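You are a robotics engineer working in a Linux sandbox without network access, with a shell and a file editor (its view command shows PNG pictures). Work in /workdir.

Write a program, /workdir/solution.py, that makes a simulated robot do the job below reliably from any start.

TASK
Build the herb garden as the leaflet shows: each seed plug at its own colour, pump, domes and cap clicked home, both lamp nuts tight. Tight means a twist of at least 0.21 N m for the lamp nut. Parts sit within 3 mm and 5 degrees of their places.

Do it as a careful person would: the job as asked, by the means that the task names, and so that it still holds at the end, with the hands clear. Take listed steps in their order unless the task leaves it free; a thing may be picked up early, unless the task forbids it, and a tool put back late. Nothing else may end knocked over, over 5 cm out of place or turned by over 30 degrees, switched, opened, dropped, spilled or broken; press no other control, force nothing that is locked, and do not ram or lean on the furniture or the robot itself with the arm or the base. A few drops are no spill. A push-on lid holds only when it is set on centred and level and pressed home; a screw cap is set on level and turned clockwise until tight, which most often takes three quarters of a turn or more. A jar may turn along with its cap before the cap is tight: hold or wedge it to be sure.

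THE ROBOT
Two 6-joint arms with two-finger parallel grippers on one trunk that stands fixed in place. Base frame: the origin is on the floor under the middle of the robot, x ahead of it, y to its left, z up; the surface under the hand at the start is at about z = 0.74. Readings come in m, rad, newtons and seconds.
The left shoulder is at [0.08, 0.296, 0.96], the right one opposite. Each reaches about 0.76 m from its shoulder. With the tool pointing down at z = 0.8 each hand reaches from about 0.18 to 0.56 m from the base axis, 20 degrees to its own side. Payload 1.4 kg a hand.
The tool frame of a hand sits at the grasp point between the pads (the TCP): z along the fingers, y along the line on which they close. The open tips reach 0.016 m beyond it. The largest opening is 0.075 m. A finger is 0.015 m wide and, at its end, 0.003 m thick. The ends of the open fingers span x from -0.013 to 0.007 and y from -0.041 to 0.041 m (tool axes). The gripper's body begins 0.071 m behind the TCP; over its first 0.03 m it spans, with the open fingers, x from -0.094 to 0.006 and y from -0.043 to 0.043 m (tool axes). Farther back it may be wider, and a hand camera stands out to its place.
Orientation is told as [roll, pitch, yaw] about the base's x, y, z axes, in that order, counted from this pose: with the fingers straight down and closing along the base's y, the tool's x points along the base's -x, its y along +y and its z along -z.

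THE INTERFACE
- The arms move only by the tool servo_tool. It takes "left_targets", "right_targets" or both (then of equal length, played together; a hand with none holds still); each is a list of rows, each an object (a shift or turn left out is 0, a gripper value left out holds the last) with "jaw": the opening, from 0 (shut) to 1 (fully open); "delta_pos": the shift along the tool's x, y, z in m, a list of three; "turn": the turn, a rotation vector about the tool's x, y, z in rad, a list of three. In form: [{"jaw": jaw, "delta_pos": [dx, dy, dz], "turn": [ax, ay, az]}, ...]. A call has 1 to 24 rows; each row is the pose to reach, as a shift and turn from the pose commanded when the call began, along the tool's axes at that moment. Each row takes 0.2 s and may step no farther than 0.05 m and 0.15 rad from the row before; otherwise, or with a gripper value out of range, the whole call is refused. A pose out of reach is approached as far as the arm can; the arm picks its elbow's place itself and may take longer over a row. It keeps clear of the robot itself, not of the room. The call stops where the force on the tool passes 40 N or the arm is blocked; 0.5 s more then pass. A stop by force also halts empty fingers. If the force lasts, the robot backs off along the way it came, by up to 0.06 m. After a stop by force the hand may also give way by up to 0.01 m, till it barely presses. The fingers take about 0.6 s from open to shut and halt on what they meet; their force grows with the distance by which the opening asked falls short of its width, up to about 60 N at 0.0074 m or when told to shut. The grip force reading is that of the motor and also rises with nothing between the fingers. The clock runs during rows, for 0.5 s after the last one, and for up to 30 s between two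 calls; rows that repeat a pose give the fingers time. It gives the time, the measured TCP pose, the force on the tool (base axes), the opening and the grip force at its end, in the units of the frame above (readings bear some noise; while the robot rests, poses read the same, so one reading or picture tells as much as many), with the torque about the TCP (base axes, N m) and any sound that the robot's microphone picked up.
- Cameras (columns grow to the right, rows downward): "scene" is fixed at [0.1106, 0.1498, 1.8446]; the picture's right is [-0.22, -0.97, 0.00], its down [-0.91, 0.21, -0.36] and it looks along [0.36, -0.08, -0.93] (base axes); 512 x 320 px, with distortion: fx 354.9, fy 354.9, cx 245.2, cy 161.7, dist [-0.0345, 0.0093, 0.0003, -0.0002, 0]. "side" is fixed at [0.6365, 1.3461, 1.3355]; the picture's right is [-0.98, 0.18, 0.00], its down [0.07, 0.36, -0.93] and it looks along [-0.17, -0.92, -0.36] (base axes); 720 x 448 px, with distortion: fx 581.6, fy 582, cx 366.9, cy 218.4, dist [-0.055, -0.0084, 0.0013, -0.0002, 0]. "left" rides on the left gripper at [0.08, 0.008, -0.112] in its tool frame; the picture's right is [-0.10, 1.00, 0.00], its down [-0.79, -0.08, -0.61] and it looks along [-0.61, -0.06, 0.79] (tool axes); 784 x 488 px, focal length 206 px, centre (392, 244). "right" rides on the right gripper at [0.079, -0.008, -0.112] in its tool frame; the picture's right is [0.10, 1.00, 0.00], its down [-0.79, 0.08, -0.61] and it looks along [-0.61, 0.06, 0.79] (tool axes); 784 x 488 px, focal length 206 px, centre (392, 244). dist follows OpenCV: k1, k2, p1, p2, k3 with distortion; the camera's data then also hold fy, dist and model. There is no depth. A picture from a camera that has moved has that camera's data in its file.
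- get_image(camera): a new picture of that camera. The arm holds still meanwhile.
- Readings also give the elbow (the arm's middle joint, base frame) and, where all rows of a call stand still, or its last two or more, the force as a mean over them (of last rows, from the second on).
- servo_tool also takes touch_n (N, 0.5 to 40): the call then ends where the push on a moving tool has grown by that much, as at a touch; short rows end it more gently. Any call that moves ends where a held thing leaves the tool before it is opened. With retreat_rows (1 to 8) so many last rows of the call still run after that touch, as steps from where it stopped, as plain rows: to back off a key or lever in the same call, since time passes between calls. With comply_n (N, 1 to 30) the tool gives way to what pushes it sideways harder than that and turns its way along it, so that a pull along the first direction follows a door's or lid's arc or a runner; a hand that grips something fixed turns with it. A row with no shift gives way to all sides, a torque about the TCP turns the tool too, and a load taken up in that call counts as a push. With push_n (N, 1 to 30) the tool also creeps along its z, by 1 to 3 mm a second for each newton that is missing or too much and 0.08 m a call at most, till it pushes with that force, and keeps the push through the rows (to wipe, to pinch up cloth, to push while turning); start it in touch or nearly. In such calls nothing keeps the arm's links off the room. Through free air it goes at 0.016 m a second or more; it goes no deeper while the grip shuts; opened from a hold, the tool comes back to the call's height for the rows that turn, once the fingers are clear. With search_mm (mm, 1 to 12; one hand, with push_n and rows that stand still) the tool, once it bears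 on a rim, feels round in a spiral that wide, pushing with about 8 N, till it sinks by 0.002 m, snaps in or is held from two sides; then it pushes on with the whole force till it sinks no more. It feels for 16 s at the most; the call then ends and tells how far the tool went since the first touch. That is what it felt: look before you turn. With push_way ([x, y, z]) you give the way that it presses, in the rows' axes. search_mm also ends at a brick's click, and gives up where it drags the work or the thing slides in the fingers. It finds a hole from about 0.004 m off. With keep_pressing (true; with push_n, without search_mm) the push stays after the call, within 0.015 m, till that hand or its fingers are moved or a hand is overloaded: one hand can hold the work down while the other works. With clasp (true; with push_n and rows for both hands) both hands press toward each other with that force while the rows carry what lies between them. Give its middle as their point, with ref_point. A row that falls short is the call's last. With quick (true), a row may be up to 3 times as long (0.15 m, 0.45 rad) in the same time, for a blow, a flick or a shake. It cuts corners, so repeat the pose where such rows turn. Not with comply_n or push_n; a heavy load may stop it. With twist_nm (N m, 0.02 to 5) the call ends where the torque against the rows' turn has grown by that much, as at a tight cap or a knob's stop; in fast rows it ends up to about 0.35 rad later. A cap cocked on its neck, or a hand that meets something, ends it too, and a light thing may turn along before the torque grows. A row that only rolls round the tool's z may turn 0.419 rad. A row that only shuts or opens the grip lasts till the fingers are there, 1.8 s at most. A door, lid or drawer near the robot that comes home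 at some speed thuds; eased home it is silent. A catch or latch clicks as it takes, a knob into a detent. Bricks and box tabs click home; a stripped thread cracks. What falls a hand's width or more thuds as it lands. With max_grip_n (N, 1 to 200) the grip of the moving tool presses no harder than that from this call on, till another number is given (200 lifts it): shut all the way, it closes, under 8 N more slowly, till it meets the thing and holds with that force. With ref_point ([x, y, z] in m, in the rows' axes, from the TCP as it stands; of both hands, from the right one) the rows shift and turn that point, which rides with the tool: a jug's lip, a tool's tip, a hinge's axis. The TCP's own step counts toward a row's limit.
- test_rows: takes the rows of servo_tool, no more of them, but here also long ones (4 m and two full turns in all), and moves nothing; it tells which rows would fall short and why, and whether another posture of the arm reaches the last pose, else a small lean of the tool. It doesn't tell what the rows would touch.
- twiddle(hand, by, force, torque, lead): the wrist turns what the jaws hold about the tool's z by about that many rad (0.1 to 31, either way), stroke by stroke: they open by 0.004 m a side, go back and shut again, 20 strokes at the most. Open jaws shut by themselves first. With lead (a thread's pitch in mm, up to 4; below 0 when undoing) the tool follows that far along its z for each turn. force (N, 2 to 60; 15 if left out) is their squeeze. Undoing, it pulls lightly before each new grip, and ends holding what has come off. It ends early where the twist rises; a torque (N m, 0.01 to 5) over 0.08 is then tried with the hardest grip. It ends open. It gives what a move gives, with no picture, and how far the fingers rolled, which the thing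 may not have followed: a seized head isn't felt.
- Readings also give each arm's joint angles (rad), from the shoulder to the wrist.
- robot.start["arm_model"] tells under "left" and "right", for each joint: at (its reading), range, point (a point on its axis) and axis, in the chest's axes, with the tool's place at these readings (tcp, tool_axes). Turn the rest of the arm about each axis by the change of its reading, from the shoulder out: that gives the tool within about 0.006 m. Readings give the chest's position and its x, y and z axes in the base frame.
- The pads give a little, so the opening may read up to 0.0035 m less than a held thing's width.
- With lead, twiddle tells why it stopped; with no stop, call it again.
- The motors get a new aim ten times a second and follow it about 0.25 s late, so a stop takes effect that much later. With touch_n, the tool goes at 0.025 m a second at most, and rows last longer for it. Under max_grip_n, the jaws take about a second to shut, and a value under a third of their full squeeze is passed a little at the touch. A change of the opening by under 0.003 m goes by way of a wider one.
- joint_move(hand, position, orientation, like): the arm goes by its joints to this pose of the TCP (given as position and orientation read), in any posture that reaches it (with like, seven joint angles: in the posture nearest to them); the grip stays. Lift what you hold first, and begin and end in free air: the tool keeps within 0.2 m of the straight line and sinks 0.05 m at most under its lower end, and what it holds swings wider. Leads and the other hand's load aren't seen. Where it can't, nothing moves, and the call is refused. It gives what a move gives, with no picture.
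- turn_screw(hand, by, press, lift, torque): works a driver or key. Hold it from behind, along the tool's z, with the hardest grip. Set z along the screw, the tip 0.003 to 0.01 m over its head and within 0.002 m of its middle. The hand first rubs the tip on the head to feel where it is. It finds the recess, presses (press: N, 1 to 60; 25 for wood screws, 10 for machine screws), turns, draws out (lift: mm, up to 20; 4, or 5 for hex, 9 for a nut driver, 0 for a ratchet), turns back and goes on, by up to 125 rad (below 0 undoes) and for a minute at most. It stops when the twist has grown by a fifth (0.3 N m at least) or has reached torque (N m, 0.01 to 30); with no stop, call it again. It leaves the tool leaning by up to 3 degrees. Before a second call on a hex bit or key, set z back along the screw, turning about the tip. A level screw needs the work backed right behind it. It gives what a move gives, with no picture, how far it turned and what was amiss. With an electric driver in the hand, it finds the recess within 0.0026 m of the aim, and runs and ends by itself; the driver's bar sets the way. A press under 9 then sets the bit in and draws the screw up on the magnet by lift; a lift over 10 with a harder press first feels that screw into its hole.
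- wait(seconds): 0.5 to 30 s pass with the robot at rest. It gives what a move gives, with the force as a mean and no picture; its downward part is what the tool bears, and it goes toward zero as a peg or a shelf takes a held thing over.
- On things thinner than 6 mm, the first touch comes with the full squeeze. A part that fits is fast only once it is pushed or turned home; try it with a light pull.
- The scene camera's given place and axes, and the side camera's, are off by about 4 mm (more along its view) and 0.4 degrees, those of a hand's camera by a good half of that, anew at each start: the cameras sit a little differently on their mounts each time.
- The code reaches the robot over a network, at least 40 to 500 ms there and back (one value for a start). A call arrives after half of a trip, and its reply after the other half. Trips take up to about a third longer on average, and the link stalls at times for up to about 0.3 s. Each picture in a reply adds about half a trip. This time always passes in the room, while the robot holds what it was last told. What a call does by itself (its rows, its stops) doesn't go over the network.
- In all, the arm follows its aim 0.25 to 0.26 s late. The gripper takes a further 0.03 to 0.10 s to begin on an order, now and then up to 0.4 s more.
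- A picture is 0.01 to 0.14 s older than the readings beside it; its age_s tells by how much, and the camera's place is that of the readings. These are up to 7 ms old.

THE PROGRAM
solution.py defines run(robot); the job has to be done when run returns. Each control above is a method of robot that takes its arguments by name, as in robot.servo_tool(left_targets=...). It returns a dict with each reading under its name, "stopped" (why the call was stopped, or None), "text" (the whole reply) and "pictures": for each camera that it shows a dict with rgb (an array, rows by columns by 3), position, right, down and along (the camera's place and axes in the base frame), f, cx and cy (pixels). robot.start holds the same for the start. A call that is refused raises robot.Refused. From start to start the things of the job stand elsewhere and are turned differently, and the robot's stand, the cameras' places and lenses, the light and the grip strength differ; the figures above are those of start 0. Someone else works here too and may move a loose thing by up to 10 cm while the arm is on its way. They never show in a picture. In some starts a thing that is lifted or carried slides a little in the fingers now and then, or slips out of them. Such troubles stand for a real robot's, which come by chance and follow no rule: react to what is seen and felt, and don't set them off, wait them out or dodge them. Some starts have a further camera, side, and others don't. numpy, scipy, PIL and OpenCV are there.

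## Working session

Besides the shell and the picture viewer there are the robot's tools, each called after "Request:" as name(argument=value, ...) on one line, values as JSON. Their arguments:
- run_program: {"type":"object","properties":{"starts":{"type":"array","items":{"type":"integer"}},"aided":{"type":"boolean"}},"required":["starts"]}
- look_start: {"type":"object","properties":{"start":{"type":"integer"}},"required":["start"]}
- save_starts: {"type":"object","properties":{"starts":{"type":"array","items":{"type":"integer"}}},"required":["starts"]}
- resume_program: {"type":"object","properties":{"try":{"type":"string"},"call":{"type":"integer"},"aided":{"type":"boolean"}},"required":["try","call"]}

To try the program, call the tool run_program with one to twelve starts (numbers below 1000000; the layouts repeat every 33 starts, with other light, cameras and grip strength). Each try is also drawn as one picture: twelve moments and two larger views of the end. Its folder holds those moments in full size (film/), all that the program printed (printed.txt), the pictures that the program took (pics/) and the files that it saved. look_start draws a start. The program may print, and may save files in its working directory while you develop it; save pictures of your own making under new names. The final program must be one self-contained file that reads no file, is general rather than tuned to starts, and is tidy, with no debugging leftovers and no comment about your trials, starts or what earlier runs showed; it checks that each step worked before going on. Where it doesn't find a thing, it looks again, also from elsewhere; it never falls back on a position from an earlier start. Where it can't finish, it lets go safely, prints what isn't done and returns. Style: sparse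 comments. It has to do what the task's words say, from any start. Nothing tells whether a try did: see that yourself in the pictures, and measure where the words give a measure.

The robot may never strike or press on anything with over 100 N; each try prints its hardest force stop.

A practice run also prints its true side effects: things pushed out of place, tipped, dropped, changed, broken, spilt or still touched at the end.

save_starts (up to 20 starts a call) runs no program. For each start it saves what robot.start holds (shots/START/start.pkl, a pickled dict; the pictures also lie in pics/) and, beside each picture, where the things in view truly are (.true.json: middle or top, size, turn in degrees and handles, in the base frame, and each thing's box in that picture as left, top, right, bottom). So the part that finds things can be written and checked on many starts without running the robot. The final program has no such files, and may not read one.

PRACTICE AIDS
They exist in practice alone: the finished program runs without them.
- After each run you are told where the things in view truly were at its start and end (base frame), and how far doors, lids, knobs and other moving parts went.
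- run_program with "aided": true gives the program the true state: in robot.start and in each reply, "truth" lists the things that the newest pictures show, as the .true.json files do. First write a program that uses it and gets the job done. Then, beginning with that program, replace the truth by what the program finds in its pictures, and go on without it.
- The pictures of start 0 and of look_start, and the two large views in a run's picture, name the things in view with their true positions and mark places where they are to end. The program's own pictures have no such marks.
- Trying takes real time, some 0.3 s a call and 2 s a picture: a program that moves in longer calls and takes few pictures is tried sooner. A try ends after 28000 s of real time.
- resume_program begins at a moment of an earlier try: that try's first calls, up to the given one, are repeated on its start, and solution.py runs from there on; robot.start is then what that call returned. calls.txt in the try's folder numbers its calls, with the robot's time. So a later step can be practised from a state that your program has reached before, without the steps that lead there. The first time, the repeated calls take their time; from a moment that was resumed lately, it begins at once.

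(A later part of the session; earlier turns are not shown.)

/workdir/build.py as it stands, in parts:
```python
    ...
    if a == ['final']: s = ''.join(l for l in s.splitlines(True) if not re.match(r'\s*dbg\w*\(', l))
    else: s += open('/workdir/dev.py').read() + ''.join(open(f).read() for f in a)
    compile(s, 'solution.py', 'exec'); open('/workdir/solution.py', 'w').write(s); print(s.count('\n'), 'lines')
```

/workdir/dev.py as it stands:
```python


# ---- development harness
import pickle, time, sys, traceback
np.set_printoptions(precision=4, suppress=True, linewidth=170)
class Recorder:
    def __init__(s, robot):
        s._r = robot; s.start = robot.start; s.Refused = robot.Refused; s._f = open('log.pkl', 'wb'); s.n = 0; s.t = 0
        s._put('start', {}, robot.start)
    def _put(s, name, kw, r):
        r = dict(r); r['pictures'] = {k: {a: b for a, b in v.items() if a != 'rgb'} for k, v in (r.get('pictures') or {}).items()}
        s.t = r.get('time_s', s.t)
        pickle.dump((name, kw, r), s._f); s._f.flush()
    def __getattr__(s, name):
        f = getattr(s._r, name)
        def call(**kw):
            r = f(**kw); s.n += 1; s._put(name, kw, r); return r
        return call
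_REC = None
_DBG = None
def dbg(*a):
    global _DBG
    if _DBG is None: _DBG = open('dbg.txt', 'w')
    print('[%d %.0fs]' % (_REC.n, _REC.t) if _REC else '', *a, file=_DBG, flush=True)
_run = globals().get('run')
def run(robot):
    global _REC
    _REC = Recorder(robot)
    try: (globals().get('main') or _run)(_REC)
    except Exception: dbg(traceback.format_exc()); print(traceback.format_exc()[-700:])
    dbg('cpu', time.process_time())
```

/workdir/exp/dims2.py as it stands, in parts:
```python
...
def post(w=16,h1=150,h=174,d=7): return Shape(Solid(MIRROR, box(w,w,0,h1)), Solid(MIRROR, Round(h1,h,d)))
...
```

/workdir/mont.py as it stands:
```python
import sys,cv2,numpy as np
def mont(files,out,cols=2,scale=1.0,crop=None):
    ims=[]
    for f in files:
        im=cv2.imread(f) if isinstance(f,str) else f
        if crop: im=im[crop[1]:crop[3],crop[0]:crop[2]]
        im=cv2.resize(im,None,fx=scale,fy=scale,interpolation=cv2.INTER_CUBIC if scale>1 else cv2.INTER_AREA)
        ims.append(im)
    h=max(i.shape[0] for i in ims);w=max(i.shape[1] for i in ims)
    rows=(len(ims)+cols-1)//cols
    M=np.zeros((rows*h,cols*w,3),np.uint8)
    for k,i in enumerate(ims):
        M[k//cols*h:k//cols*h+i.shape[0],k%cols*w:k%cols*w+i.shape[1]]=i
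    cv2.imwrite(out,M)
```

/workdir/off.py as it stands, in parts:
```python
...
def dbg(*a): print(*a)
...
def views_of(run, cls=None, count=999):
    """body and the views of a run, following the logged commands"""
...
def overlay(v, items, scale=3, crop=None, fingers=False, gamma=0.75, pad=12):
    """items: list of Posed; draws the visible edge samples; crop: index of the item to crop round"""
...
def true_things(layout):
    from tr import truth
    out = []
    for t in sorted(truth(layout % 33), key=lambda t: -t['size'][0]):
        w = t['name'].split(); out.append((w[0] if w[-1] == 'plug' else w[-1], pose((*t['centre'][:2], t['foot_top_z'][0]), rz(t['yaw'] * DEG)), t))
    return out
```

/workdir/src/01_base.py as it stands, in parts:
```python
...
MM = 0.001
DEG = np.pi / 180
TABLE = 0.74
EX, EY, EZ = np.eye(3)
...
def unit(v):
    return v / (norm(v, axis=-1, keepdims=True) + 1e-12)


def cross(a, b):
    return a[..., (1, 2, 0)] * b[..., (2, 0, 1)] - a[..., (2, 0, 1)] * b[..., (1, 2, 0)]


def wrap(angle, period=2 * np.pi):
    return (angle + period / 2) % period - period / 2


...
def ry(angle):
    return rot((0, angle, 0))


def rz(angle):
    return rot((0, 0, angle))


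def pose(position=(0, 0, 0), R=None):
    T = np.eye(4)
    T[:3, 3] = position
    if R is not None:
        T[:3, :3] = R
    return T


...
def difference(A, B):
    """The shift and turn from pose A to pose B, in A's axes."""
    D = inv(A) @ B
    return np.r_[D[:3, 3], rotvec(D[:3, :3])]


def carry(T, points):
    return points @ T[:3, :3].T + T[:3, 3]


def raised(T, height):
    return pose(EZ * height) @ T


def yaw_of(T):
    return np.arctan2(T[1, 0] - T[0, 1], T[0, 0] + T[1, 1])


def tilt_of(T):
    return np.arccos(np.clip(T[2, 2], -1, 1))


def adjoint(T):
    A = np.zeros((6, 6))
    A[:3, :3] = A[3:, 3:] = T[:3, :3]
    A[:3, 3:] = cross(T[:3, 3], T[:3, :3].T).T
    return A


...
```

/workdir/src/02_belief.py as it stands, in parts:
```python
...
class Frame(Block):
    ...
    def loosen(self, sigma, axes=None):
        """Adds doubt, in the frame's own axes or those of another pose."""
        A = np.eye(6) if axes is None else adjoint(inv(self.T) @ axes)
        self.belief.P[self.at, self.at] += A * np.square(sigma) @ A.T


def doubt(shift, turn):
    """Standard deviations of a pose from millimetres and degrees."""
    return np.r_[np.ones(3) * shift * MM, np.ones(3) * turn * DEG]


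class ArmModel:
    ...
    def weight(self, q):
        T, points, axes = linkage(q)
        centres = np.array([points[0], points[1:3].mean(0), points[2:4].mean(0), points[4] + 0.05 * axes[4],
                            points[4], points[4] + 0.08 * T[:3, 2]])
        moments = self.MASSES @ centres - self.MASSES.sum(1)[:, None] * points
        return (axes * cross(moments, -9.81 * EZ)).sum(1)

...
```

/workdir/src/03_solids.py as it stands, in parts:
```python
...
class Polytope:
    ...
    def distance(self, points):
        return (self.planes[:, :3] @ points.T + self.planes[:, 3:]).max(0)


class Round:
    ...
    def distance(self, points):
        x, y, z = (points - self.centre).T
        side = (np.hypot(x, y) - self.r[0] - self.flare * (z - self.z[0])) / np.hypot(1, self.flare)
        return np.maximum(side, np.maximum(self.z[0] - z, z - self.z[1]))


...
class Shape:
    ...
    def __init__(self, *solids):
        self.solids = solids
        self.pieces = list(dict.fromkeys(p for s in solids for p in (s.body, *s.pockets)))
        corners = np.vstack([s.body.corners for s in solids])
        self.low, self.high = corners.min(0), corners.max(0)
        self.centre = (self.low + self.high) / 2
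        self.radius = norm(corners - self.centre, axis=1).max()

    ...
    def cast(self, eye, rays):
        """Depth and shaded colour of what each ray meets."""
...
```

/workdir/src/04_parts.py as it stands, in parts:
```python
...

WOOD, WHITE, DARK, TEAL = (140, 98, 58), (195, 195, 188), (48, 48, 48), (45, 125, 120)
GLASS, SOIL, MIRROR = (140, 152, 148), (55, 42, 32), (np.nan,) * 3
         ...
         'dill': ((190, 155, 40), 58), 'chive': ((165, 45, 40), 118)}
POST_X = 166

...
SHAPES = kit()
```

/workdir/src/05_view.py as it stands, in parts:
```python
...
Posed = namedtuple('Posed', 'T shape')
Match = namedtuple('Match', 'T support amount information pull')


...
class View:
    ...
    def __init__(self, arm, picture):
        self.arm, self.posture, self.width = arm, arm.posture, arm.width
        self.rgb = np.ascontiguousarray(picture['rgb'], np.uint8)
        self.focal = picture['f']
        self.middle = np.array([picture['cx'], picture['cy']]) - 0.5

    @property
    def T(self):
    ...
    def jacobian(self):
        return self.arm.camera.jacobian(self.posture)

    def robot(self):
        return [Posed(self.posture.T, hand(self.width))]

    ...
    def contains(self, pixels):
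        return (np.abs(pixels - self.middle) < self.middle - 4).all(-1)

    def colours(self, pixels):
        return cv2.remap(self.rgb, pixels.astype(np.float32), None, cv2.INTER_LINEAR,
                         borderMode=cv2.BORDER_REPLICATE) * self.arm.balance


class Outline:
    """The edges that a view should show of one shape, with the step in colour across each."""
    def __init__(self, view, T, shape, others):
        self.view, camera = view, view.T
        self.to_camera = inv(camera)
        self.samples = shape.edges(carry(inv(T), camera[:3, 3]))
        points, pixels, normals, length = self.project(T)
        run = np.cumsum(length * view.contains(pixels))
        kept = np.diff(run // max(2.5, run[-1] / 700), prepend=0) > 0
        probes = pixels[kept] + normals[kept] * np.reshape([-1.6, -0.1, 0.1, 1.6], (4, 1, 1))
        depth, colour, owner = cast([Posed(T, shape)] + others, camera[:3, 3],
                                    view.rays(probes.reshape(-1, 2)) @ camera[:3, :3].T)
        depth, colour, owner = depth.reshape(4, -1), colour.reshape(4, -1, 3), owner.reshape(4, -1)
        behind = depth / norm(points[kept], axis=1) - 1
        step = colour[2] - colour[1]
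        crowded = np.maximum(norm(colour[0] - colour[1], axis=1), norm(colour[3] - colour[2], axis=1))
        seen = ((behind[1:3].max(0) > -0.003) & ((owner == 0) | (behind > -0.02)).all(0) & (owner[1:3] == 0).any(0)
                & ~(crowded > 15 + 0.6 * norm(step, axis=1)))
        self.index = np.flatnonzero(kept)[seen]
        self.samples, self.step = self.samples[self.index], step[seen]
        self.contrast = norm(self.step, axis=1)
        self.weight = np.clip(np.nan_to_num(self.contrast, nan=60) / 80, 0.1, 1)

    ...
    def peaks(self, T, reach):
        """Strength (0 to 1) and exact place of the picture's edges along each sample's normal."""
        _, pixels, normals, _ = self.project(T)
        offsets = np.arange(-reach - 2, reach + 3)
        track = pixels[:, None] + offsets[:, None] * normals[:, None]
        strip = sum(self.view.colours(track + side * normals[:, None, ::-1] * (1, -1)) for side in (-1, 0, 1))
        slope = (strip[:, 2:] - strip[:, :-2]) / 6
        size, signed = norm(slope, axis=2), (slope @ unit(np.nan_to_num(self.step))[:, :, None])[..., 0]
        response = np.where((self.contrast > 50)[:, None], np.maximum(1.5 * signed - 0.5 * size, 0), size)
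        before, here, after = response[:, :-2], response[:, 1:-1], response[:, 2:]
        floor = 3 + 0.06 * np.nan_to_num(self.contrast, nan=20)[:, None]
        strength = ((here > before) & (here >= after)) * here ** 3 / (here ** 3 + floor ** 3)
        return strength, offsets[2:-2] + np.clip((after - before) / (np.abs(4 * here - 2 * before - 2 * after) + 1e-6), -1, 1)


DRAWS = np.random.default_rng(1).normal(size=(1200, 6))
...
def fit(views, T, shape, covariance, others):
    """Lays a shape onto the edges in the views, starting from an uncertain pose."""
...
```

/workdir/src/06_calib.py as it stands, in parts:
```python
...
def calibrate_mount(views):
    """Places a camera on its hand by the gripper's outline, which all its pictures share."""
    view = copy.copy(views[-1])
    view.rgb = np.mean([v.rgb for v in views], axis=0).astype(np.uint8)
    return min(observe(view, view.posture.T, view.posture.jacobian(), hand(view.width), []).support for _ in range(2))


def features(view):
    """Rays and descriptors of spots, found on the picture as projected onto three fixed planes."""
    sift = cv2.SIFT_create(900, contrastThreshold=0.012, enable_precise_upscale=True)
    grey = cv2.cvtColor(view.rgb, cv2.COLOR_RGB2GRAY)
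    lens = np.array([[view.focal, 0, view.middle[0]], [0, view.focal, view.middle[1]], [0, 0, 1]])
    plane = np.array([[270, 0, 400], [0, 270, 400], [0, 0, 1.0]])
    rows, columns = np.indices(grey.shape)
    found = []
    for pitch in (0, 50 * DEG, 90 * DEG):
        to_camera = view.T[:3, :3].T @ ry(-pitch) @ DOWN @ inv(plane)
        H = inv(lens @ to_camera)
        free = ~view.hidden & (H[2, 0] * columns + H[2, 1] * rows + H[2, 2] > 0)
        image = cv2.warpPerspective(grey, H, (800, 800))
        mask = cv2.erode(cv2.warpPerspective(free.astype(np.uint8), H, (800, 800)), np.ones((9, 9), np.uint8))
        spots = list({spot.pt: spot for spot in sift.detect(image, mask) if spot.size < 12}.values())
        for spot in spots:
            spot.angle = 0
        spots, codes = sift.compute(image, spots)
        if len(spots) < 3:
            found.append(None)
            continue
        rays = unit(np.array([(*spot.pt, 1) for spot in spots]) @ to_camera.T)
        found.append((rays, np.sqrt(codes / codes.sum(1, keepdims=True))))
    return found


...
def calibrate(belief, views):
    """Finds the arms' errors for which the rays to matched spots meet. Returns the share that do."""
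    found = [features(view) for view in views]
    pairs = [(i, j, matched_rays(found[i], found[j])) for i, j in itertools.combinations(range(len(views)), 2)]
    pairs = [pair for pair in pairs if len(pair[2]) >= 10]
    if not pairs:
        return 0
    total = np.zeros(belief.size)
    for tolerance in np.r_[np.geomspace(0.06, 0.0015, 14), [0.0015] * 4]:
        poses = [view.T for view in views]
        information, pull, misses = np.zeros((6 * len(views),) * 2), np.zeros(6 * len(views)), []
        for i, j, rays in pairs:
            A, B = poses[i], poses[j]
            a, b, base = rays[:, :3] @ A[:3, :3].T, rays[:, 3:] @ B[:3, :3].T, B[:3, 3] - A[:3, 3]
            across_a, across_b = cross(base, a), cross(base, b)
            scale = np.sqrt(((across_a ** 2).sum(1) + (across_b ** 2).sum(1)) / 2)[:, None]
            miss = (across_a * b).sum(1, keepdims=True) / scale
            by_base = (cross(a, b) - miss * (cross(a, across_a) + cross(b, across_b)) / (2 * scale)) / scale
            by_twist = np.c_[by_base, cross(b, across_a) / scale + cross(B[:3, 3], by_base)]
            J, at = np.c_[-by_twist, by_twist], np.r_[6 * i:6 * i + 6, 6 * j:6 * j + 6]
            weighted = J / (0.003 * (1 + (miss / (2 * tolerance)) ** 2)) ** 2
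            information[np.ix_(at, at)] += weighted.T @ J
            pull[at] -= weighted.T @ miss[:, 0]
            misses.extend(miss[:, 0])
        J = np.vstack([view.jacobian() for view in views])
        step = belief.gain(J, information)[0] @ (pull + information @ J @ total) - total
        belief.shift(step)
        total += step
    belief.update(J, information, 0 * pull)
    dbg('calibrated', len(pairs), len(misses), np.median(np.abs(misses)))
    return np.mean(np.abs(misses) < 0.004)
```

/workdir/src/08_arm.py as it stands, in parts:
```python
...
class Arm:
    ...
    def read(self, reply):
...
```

View /workdir/v/a.png

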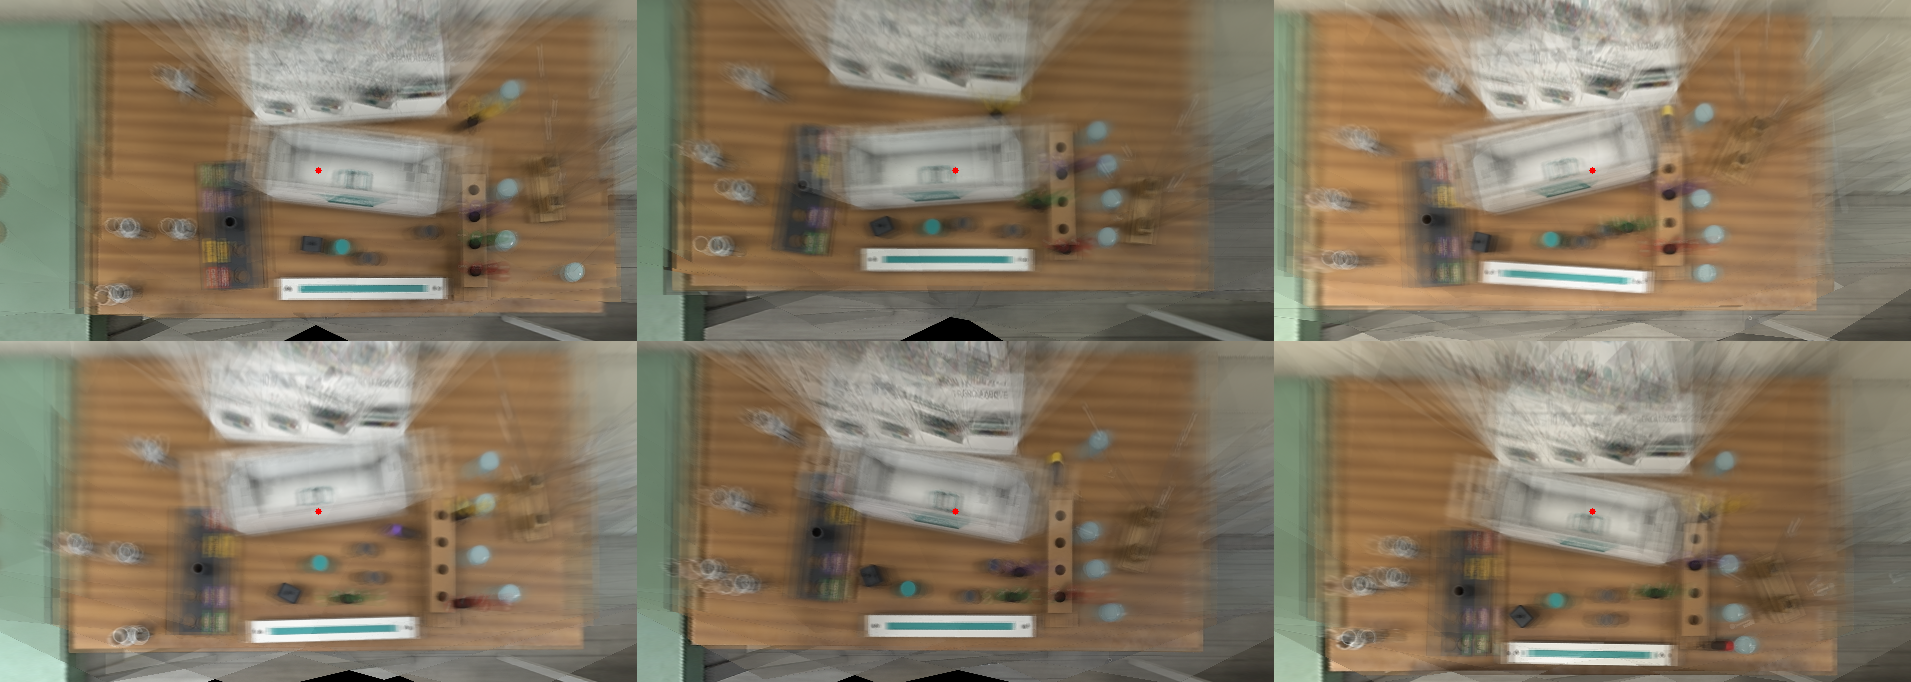

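```bash
cd /workdir && python - <<'EOF'
p='src/04_parts.py';s=open(p).read()
a=s.index('WOOD, WHITE');b=s.index('POST_X =')
s=s[:a]+'''WOOD, WHITE, DARK, TEAL = (130, 99, 66), (180, 179, 173), (55, 55, 54), (62, 142, 138)
GLASS, SOIL, MIRROR = (132, 146, 144), (58, 48, 42), (np.nan,) * 3
HERBS = {'basil': ((62, 124, 66), -118), 'thyme': ((102, 72, 138), -58),
         'dill': ((185, 152, 42), 58), 'chive': ((160, 54, 50), 118)}
'''+s[b:]
s+='''COUNTS = {'basket': 4, 'dome': 4, 'post': 2, 'nut': 2}
# The turn about its own z after which a part looks the same; round parts are not listed.
SYMMETRY = {'tank': 360, 'deck': 360, 'leaflet': 360, 'bar': 180, 'pump': 180, 'rack': 180, 'holder': 180, 'post': 90}
# The turns from upright in which a part comes to rest once it has tipped over.
TIPPED = {**{herb: [ry(86.4 * DEG)] for herb in HERBS}}


def resting(kind, R):
    """A part's pose on the plane z = 0, turned by R, with its middle over the origin."""
    shape = SHAPES[kind]
    return pose((*-(R @ shape.centre)[:2], -(shape.corners @ R[2]).min()), R)
'''
open(p,'w').write(s)
p='src/03_solids.py';s=open(p).read()
s=s.replace("        corners = np.vstack([s.body.corners for s in solids])\n        self.low, self.high = corners.min(0), corners.max(0)","        self.corners = np.vstack([s.body.corners for s in solids])\n        self.low, self.high = self.corners.min(0), self.corners.max(0)").replace("norm(corners - self.centre","norm(self.corners - self.centre")
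open(p,'w').write(s)
p='src/05_view.py';s=open(p).read()
s=s.replace("Match = namedtuple('Match', 'T support amount information pull')","Match = namedtuple('Match', 'T support amount information pull')\nVIVID = np.float32(2 * np.eye(3) - 1 / 3)")
s=s.replace("colour.reshape(4, -1, 3), owner","colour.reshape(4, -1, 3) @ VIVID, owner").replace("slope = (strip[:, 2:] - strip[:, :-2]) / 6","slope = (strip[:, 2:] - strip[:, :-2]) @ VIVID / 6").replace("floor = 3 + 0.06 *","floor = 3.2 + 0.04 *")
open(p,'w').write(s)
p='src/06_calib.py';s=open(p).read()
s=s.replace("Returns the share that do.","Returns where they meet.")
s=s.replace("information, pull, misses = ","information, pull, points = ").replace("            misses.extend(miss[:, 0])\n","""            normal = cross(a, b)
            sure = (np.abs(miss[:, 0]) < 0.002) & (norm(normal, axis=1) > 0.2)
            points.extend((A[:3, 3] + a * ((across_b * normal).sum(1) / (normal ** 2).sum(1))[:, None])[sure])
""").replace("    dbg('calibrated', len(pairs), len(misses), np.median(np.abs(misses)))\n    return np.mean(np.abs(misses) < 0.004)","    return np.reshape(points, (-1, 3))").replace("    if not pairs:\n        return 0\n","")
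open(p,'w').write(s)
EOF
cat > src/07_world.py <<'EOF'
# ---------------------------------------------------------------- finding things

def tint(rgb):
    total = rgb[..., 0] + rgb[..., 1] + rgb[..., 2] + 20
    return np.log(total), (rgb[..., 0] - rgb[..., 1]) / total, (rgb[..., 1] - rgb[..., 2]) / total


def resemblance(rgb, colour):
    """1 where the colours agree and about 0 for the table's wood."""
    seen, wanted, wood = tint(rgb), tint(np.float32(colour)), tint(np.float32(WOOD))
    hue = (seen[1] - wanted[1]) ** 2 + (seen[2] - wanted[2]) ** 2
    gap = (wood[1] - wanted[1]) ** 2 + (wood[2] - wanted[2]) ** 2
    return np.exp(-hue / np.maximum(0.32 * gap, 0.006) - (seen[0] - wanted[0]) ** 2 / 0.32)


def hollows(view):
    light = tint(np.float32(view.rgb))[0]
    return np.clip(4 * (cv2.blur(light, (31, 31)) - light), 0, 1)


def uprights(view):
    """How much each pixel looks like part of a vertical edge."""
    smooth, up = cv2.GaussianBlur(np.float32(view.rgb), (0, 0), 0.8), view.T[2, :3]
    rows, columns = np.indices(smooth.shape[:2])
    along = np.float32(unit(up[:2] * view.focal - (np.dstack([columns, rows]) - view.middle) * up[2]))
    gx, gy = cv2.Sobel(smooth, -1, 1, 0), cv2.Sobel(smooth, -1, 0, 1)
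    x, y = along[..., :1], along[..., 1:]
    return np.clip((norm(gx * y - gy * x, axis=2) - 2 * norm(gx * x + gy * y, axis=2)) / 60, 0, 1)


class Slices:
    """Level maps of the table, each the mean of what the views show at one height."""

    CORNER, EXTENT = np.array([0.16, -0.72]), np.array([0.76, 1.44])

    def __init__(self, views, screens, cell):
        self.views, self.screens, self.cell = views, screens, cell
        self.size = tuple(int(n) for n in self.EXTENT / cell)

    def at(self, height, cue):
        total, count = np.zeros((2, *self.size[::-1]), np.float32)
        for view in self.views:
            C, eye = inv(view.T) @ pose((*self.CORNER, height)), view.T[:3, 3]
            H = view.lens @ (C[:3, (0, 1, 3)] * (self.cell, self.cell, 1))
            warp = functools.partial(cv2.warpPerspective, M=H, dsize=self.size,
                                     flags=cv2.INTER_LINEAR | cv2.WARP_INVERSE_MAP)
            seen = warp(np.uint8(~view.hidden))
            seen &= np.add.outer(H[2, 1] * np.arange(self.size[1]), H[2, 0] * np.arange(self.size[0])) > -H[2, 2]
            for T, shape in self.screens:
                corners = carry(T, shape.corners)
                if height + 5 * MM < corners[:, 2].max() < eye[2] - 0.02:
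                    stretch = (eye[2] - height) / (eye[2] - np.maximum(corners[:, 2:], height))
                    shadow = (eye[:2] + (corners[:, :2] - eye[:2]) * stretch - self.CORNER) / self.cell
                    cv2.fillConvexPoly(seen, cv2.convexHull(np.int32(shadow.round())), 0)
            total += seen * (warp(cue(view)) if callable(cue) else resemblance(warp(view.rgb) * view.arm.balance, cue))
            count += seen
        return total / (count + 0.5)

    def candidates(self, kind, rest, floor, number):
        """Poses at which a part's marks stand out most."""
        shape, upright = SHAPES[kind], tilt_of(rest) < 0.1
        if kind == 'rack':
            marks = [(shape.high[2], hollows, shape.solids[0].pockets)]
        elif kind == 'post' and upright:
            marks = [(level, uprights, [s.body]) for level, s in zip((0.12, 0.165), shape.solids)]
        else:
            level = LEVELS[kind] * MM if upright else carry(rest, shape.centre)[2]
            marks = [(level, colour, [s.body for s in shape.solids if s.colour == colour])
                     for colour in dict.fromkeys(s.colour for s in shape.solids)]
        period = SYMMETRY.get(kind, 1) if abs(rest[2, 2]) > 0.99 else 360
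        yaws = np.arange(0, period * DEG, 2.5 * self.cell / shape.radius)
        half = int((shape.radius + 0.015) / self.cell)
        y, x = np.mgrid[-half:half + 1, -half:half + 1] * self.cell
        scores = np.zeros((len(yaws), *self.size[::-1]), np.float32)
        for level, cue, pieces in marks:
            points = carry(inv(rest), np.c_[x.ravel(), y.ravel(), np.full(x.size, level)])
            gap = np.min([piece.distance(points) for piece in pieces], axis=0).reshape(x.shape)
            inside, around = gap < 0.5 * MM, (gap > 4 * MM) & (gap < 14 * MM)
            if inside.any():
                picture = self.at(floor + level, cue)
                kernel = np.float32(inside / inside.sum() - around / around.sum())
                for score, yaw in zip(scores, yaws):
                    turned = cv2.warpAffine(kernel, cv2.getRotationMatrix2D((half, half), -yaw / DEG, 1), kernel.shape)
                    score += cv2.filter2D(picture, -1, turned)
        best, found = scores.max(0), []
        while len(found) < number and best.max() > 0.1:
            row, column = np.unravel_index(best.argmax(), best.shape)
            place = self.CORNER + np.array([column, row]) * self.cell
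            found.append(pose((*place, floor), rz(yaws[scores[:, row, column].argmax()])) @ rest)
            dbg2(kind, place, best.max())
            cv2.circle(best, (int(column), int(row)), int(0.022 / self.cell), 0, -1)
        return found


LEVELS = {'tank': 69, 'bar': 15.8, 'deck': 4.6, 'basket': 37, 'dome': 24, 'cap': 15, 'nut': 10, 'pump': 24,
          **dict.fromkeys(HERBS, 54)}


def best_views(views, T, shape, others, number):
    def amount(view):
        return Outline(view, T, shape, view.robot() + others).weight.sum() if view.shows(T, shape) else 0
    return sorted(views, key=amount)[:-number - 1:-1]


def likeness(views, T, shape, others, solids=None):
    """How well the views show a shape's own colours where it would be seen."""
    corners = np.vstack([s.body.corners for s in solids or shape.solids])
    points = carry(T, corners.min(0) + np.ptp(corners, axis=0) * (0.5 + 0.45 * np.tanh(DRAWS[:120, :3])))
    marks = [0]
    for view in views:
        eye, pixels = view.T[:3, 3], view.pixels(carry(inv(view.T), points))
        _, colour, owner = cast([Posed(T, shape)] + view.robot() + others, eye, unit(points - eye))
        seen = (owner == 0) & view.contains(pixels)
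        marks.extend(np.nan_to_num(resemblance(view.colours(pixels[None])[0], colour)[seen], nan=0.8))
    return np.mean(marks)


class Thing(Frame):
    def __init__(self, belief, kind, T, sigma):
        super().__init__(belief, T, sigma)
        self.kind, self.shape = kind, SHAPES[kind]

    @property
    def middle(self):
        return carry(self.T, self.shape.centre)


class World:
    """The things on the table, as far as they are known."""

    def __init__(self, belief):
        self.belief = belief
        self.things = []

    def all(self, *kinds):
        return [thing for thing in self.things if thing.kind in kinds]

    def scene(self, *without):
        return [Posed(thing.T, thing.shape) for thing in self.things if thing not in without]

    def missing(self, kind):
        return COUNTS.get(kind, 1) - len(self.all(kind))

    def observe(self, view, thing):
        return observe(view, thing.T, thing.jacobian(), thing.shape, self.scene(thing))

    def add(self, kind, T, views):
        thing = Thing(self.belief, kind, T, 0)
        thing.loosen(doubt((2, 2, 0.2), (1, 1, 4) if kind == 'post' else (0, 0, 0.15 / thing.shape.radius)),
                     pose(thing.middle))
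        for view in best_views(views, T, thing.shape, self.scene(), 10 if thing.shape.radius > 0.1 else 4):
            self.observe(view, thing)
        self.things.append(thing)

    def floor_under(self, T, shape, *without):
        """The height of whatever bears a part at this pose."""
        foot = np.r_[carry(T, shape.centre)[:2], carry(T, shape.corners)[:, 2].min() + 9 * MM]
        return foot[2] - cast(self.scene(*without), foot, -EZ[None])[0][0] if self.things else TABLE

    def judge(self, kind, T, views):
        """Refines a candidate and tells how well it explains the views."""
        shape, others = SHAPES[kind], self.scene()
        views = best_views(views, T, shape, others, 5)
        A = adjoint(inv(T) @ pose(carry(T, shape.centre)))
        turn = (1.5, 1.5, 10) if kind == 'post' else (0, 0, 0.3 / shape.radius)
        if kind not in SYMMETRY and abs(T[2, 2]) > 0.99:
            turn = 0
        match = fit(views, T, shape, A * doubt((3, 3, 3), np.array(turn)) ** 2 @ A.T, others)
        alike = likeness(views, match.T, shape, others)
        dbg2('   ', kind, match.T[:3, 3], 'support %.2f alike %.2f amount %d' % (match.support, alike, match.amount))
        return match.support * alike * match.amount / (match.amount + 5), match.T

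    def overlaps(self, T, shape):
        points = carry(T, shape.centre + 0.6 * (shape.corners - shape.centre))
        return any((other.distance(carry(inv(at), points)) < 0).mean() > 0.3 for at, other in self.scene())

    def detect(self, views, kinds, tipped=False, floor=TABLE):
        """Adds the missing things of these kinds that the views show."""
        screens = [Posed(t.T, t.shape) for t in self.all('tank', 'leaflet')]
        judged = []
        for kind in filter(self.missing, kinds):
            slices = Slices(views, screens, (5 if SHAPES[kind].radius > 0.1 else 2.5) * MM)
            for R in TIPPED.get(kind, []) if tipped else [np.eye(3)]:
                for T in slices.candidates(kind, resting(kind, R), floor, self.missing(kind) + 2):
                    judged.append((*self.judge(kind, T, views), kind))
        for score, T, kind in sorted(judged, key=lambda entry: -entry[0]):
            shape = SHAPES[kind]
            if score > 0.36 and self.missing(kind) and not self.overlaps(T, shape):
                if kind == 'tank':
                    T = T @ pose(R=rz(np.pi * (T[0, 1] < 0)))
                    T = T @ pose(R=rz(np.pi * (likeness(views, T, shape, [], shape.solids[-1:]) < 0.2)))
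                level = floor if kind == 'post' or shape.radius > 0.1 else self.floor_under(T, shape)
                self.add(kind, raised(T, level - carry(T, shape.corners)[:, 2].min()), views)
                dbg('found', kind, T[:3, 3], '%.2f' % score)

    def find_leaflet(self, views, spots):
        """The leaflet is the leaning plane that holds most of the spots high over the table."""
        shape = SHAPES['leaflet']
        spots = spots[(np.abs(spots - (0.85, 0, 0.9)) < (0.2, 0.45, 0.07)).all(1)]
        feet = [(spots @ rz(yaw)) - np.outer(spots[:, 2] - TABLE, EX * 189 / 233) for yaw in np.arange(-20, 21) * DEG]
        k = np.argmin([np.median(np.abs(f[:, 0] - np.median(f[:, 0]))) for f in feet])
        x = np.median(feet[k][:, 0])
        y = np.percentile(feet[k][np.abs(feet[k][:, 0] - x) < 0.01, 1], (1, 99)).mean()
        T = pose(R=rz((k - 20) * DEG)) @ pose((x, y, TABLE))
        match = fit(views, T, shape, np.diag(doubt((5, 15, 2), (0, 1, 1)) ** 2), self.scene())
        dbg('leaflet', T[:3, 3], difference(T, match.T), match.support)
        self.things.append(Thing(self.belief, 'leaflet', match.T, 0))

    def survey(self, views, spots):
        self.detect(views, ('tank', 'bar', 'deck'))
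        if self.missing('leaflet'):
            self.find_leaflet(views, spots)
        self.detect(views, ['rack'])
        self.detect(views, ['post'], floor=TABLE + 8 * MM)
        if self.missing('holder') and not self.missing('post'):
            a, b = (post.T[:2, 3] for post in self.all('post'))
            self.add('holder', pose((*(a + b) / 2, TABLE), rz(np.arctan2(*(b - a)[::-1]))), views)
        for tipped in (False, True):
            self.detect(views, ['basket', 'dome', 'cap', 'nut', 'pump', *HERBS], tipped)
EOF
python - <<'EOF'
p='/workdir/src/05_view.py';s=open(p).read()
s=s.replace("""picture['cy']]) - 0.5
""","""picture['cy']]) - 0.5
        self.lens = np.array([[self.focal, 0, self.middle[0]], [0, self.focal, self.middle[1]], [0, 0, 1]])
""")
s=s.replace("    def colours(self","""    def shows(self, T, shape):
        return self.contains(self.pixels(carry(inv(self.T) @ T, np.vstack([shape.centre, shape.corners])))).any()

    def colours(self""")
open(p,'w').write(s)
p='/workdir/src/06_calib.py';s=open(p).read()
s=s.replace("    lens = np.array([[view.focal, 0, view.middle[0]], [0, view.focal, view.middle[1]], [0, 0, 1]])\n","").replace("inv(lens @","inv(view.lens @")
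s=s.replace("def features(view):",'''def balance_colours(views):
    """Scales a camera's colours so that the table's wood looks as it should."""
    table = np.array(list(itertools.product(np.linspace(0.33, 0.75, 20), np.linspace(-0.55, 0.55, 50), [TABLE])))
    seen = []
    for view in views:
        pixels = view.pixels(carry(inv(view.T), table))
        columns, rows = pixels[view.contains(pixels)].astype(int).T
        seen.extend(view.rgb[rows, columns])
    seen = np.float32(seen)
    views[0].arm.balance = np.float32(WOOD / np.median(seen[seen[:, 0] > 1.4 * seen[:, 2]], axis=0))


def features(view):''')
open(p,'w').write(s)
p='/workdir/src/02_belief.py';s=open(p).read()
open('/workdir/off.py','a').write("def dbg2(*a): pass\n")
s=open('/workdir/dev.py').read().replace("_run = globals","def dbg2(*a): pass\n_run = globals");open('/workdir/dev.py','w').write(s)
EOF
cat > exp/det.py <<'EOF'
import sys;sys.path.insert(0,'/workdir')
import off
from off import *
log=[];off.dbg=lambda *a:log.append(a)
if '-v' in sys.argv: off.dbg2=print;sys.argv.remove('-v')
ims=[]
for run in sys.argv[1:]:
    B,V=views_of(run,count=14);t0=time.process_time()
    for a in B.arms: own=[v for v in V if v.arm is a];balance_colours(own);calibrate_mount(own)
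    spots=calibrate(B.belief,V);t1=time.process_time();W=World(B.belief);log.clear();W.survey(V,spots)
    print(run,len(spots),'t %.1f %.1f'%(t1-t0,time.process_time()-t1),'missing',[k for k in SHAPES if W.missing(k)],' '.join(l[1][:4]+l[3][1:] for l in log if l[0]=='found'))
    print(*[l for l in log if l[0]=='leaflet'][0])
    P=[];Q=[];N=[]
    for k,T,t in true_things(int(run.split('start')[1])):
        c=W.all(k)
        if c: f=min(c,key=lambda f:norm(f.middle-t['centre']));P.append(f.middle);Q.append(t['centre']);N.append((k,wrap(yaw_of(f.T)/DEG-t['yaw'],SYMMETRY[k]) if k in SYMMETRY else 0))
    P=np.array(P);Q=np.array(Q);A=cv2.estimateAffinePartial2D(P[:,:2]*1000,Q[:,:2]*1000)[0];E=np.c_[P[:,:2]*1000@A[:,:2].T+A[:,2],P[:,2]*1000]-Q*1000
    print('  scale %.4f'%np.hypot(*A[0,:2]),'rms',np.median(abs(E),0).round(1),[(k,e.round(1).tolist(),round(y)) for (k,y),e in zip(N,E) if norm(e)>2 or abs(y)>2])
    ims.append(overlay(V[1],W.scene(),1.6,(100,0,700,320)))
mont(ims[:6],'v/a.png',2)
EOF
python exp/det.py 012_start4 012_start10 013_start{0,1,3,8,21}
```

```text
012_start4 3661 t 10.4 7.7 missing ['deck'] bar.80 tank.74 rack.49 post.51 post.40 dome.82 dome.75 dome.70 cap.69 nut.66 pump.64 dill.63 nut.61 bask.60 thym.60 bask.52 basi.52 bask.51 chiv.50 bask.49 dome.43
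leaflet [ 0.6393 -0.0453  0.74  ] [ 0.0106 -0.0239 -0.0102  0.     -0.0337  0.0376] 0.5433647711427503
  scale 0.9942 rms [0.3 0.3 0.5] [('post', [-306.4, -65.7, 0.5], -2), ('post', [201.9, 237.6, 0.5], 3)]
012_start10 3363 t 9.4 7.1 missing ['deck'] tank.78 bar.74 rack.53 post.49 post.47 dome.88 dome.84 dome.84 dome.80 pump.69 thym.64 nut.62 chiv.62 nut.61 basi.61 bask.60 bask.59 bask.58 dill.57 bask.56 cap.54
leaflet [0.7046 0.0727 0.74  ] [ 0.0132 -0.0034 -0.0207 -0.     -0.0989  0.0064] 0.6874171743169467
  scale 0.9957 rms [0.4 0.4 0.5] [('post', [-223.7, -135.5, 0.4], -10), ('post', [-306.7, -124.5, 0.4], -10)]
013_start0 2032 t 9.5 8.7 missing [] bar.82 tank.42 deck.38 rack.63 post.39 post.39 dome.86 dome.83 dome.82 dome.79 thym.73 cap.71 pump.70 nut.68 nut.66 bask.65 basi.65 chiv.64 bask.63 bask.62 bask.47 dill.58
leaflet [0.6699 0.0265 0.74  ] [ 0.0229 -0.0077  0.0006  0.     -0.0226 -0.0104] 0.6046058519470987
  scale 0.9945 rms [0.4 0.5 0.5] [('tank', [-7.3, -1.3, 0.3], -3), ('post', [212.4, 150.0, 0.7], 32), ('post', [137.4, 188.0, 0.7], 32)]
013_start1 2176 t 9.9 8.3 missing ['deck'] bar.89 tank.66 rack.72 post.42 post.41 dome.80 dome.80 dome.77 cap.69 pump.68 nut.66 basi.64 nut.64 bask.61 bask.60 bask.59 dome.56 dill.55 bask.53 chiv.50 thym.59
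leaflet [0.6987 0.0291 0.74  ] [ 0.0094 -0.0027 -0.0144  0.     -0.0575 -0.009 ] 0.6171333868782343
  scale 0.9961 rms [0.4 0.4 0.5] [('post', [269.4, 293.5, 0.8], -18), ('post', [186.4, 281.5, 0.8], -18)]
013_start3 2145 t 9.7 8.4 missing ['post', 'holder'] bar.78 tank.71 deck.57 rack.65 post.46 dome.84 dome.84 dome.82 dome.79 pump.70 thym.62 bask.62 bask.61 chiv.59 basi.58 bask.57 bask.56 cap.55 nut.54 nut.53 dill.56
leaflet [0.6728 0.0836 0.74  ] [ 0.0144 -0.0098 -0.0156 -0.     -0.0819 -0.0161] 0.741966725248802
  scale 0.9992 rms [0.3 0.3 0.5] [('post', [-275.6, -158.1, 0.5], -23), ('post', [-355.6, -133.1, 0.5], -23)]
013_start8 3151 t 9.5 8.2 missing ['deck', 'basket'] bar.75 tank.60 rack.62 post.42 post.40 dome.86 dome.84 dome.69 dome.68 dill.66 thym.65 nut.64 cap.64 bask.59 bask.59 basi.58 pump.57 bask.55 nut.52 chiv.61
leaflet [0.6236 0.0017 0.74  ] [ 0.0029 -0.0051 -0.0179  0.     -0.0611 -0.0103] 0.68999673976
  scale 0.9968 rms [0.2 0.5 0.4] [('basket', [110.5, -2.3, 0.4], 0), ('post', [380.9, 221.8, 0.3], 13), ('post', [302.9, 188.8, 0.3], 13)]
013_start21 3341 t 9.4 8.3 missing ['post', 'holder'] bar.84 tank.73 deck.43 rack.61 post.49 dome.90 dome.88 dome.87 dome.75 pump.71 thym.70 nut.67 nut.65 cap.64 bask.62 bask.60 bask.54 chiv.54 bask.54 basi.37 dill.62
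leaflet [ 0.6313 -0.0317  0.74  ] [ 0.0122 -0.0015 -0.0111  0.     -0.0367 -0.0044] 0.5958401687229705
  scale 0.9951 rms [0.3 0.3 0.5] [('post', [359.2, 266.8, 0.8], -4), ('post', [276.2, 254.8, 0.8], -4)]
```

```bash
cd /workdir
python exp/det.py -v 013_start8 | grep -E "deck|post|tank|basket" | cut -c1-100; cat > /tmp/t6.py <<'EOF'
import sys;sys.path.insert(0,'/workdir')
import off
from off import *
off.dbg=lambda *a:0
B,V=views_of('013_start8',count=14)
for a in B.arms: own=[v for v in V if v.arm is a];balance_colours(own);calibrate_mount(own)
spots=calibrate(B.belief,V);W=World(B.belief);W.survey(V,spots)
S=Slices(V,[],0.0025)
ims=[cv2.cvtColor(np.uint8(np.clip(S.at(TABLE+z,c)*g,0,255)).T[::-1,::-1].copy(),cv2.COLOR_GRAY2BGR) for z,c,g in ((0.128,uprights,400),(0.173,uprights,400),(0.004,DARK,255))]
ims+=[overlay(V[i],W.scene(),570,[t.kind for t in W.things].index('leaflet')) for i in (6,7,8)]
mont(ims,'v/a.png',3)
EOF
python /tmp/t6.py
```

```text
tank [0.52  0.005] 0.35180342
tank [0.525 0.025] 0.31998765
tank [0.505 0.02 ] 0.31314898
    tank [0.5294 0.0116 0.7331] support 0.72 alike 0.84 amount 1456
    tank [0.5314 0.0217 0.7324] support 0.50 alike 0.80 amount 1257
    tank [0.5058 0.0186 0.7379] support 0.27 alike 0.75 amount 1552
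deck [0.375 0.29 ] 1.4670621
deck [0.395 0.295] 0.81440204
deck [0.355 0.295] 0.7307646
    deck [0.3751 0.2931 0.729 ] support 0.44 alike 0.48 amount 69
    deck [0.4001 0.2908 0.7335] support 0.12 alike 0.78 amount 84
    deck [0.3561 0.2945 0.7375] support 0.04 alike 0.58 amount 119
post [ 0.7475 -0.2125] 0.83478194
post [ 0.7275 -0.215 ] 0.6860119
post [0.7675 0.2025] 0.6820353
post [ 0.7675 -0.21  ] 0.6172577
    post [ 0.7498 -0.2121  0.7495] support 0.51 alike 0.80 amount 179
    post [ 0.7273 -0.2053  0.7512] support 0.54 alike 0.80 amount 218
    post [0.7647 0.2031 0.7518] support 0.48 alike 0.80 amount 99
    post [ 0.7716 -0.194   0.7479] support 0.38 alike 0.79 amount 49
basket [0.465 0.405] 0.48360485
basket [0.3825 0.495 ] 0.46249014
basket [0.4   0.425] 0.44197723
basket [ 0.7625 -0.2075] 0.3644406
basket [0.275 0.485] 0.33392274
basket [ 0.645 -0.275] 0.30801353
    basket [0.4664 0.4064 0.7337] support 0.81 alike 0.69 amount 451
    basket [0.3838 0.4969 0.7346] support 0.80 alike 0.74 amount 373
    basket [0.4014 0.4272 0.7345] support 0.83 alike 0.73 amount 412
    basket [ 0.7616 -0.2085  0.7398] support 0.32 alike 0.69 amount 41
    basket [0.2736 0.4912 0.74  ] support 0.57 alike 0.54 amount 254
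    basket [ 0.6487 -0.2849  0.735 ] support 0.35 alike 0.66 amount 235
013_start8 3151 t 10.4 8.1 missing ['deck', 'basket'] bar.75 tank.60 rack.62 post.42 post.40 dome.86
  scale 0.9968 rms [0.2 0.5 0.4] [('basket', [110.5, -2.3, 0.4], 0), ('post', [380.9, 221.8, 0.3], 1
```

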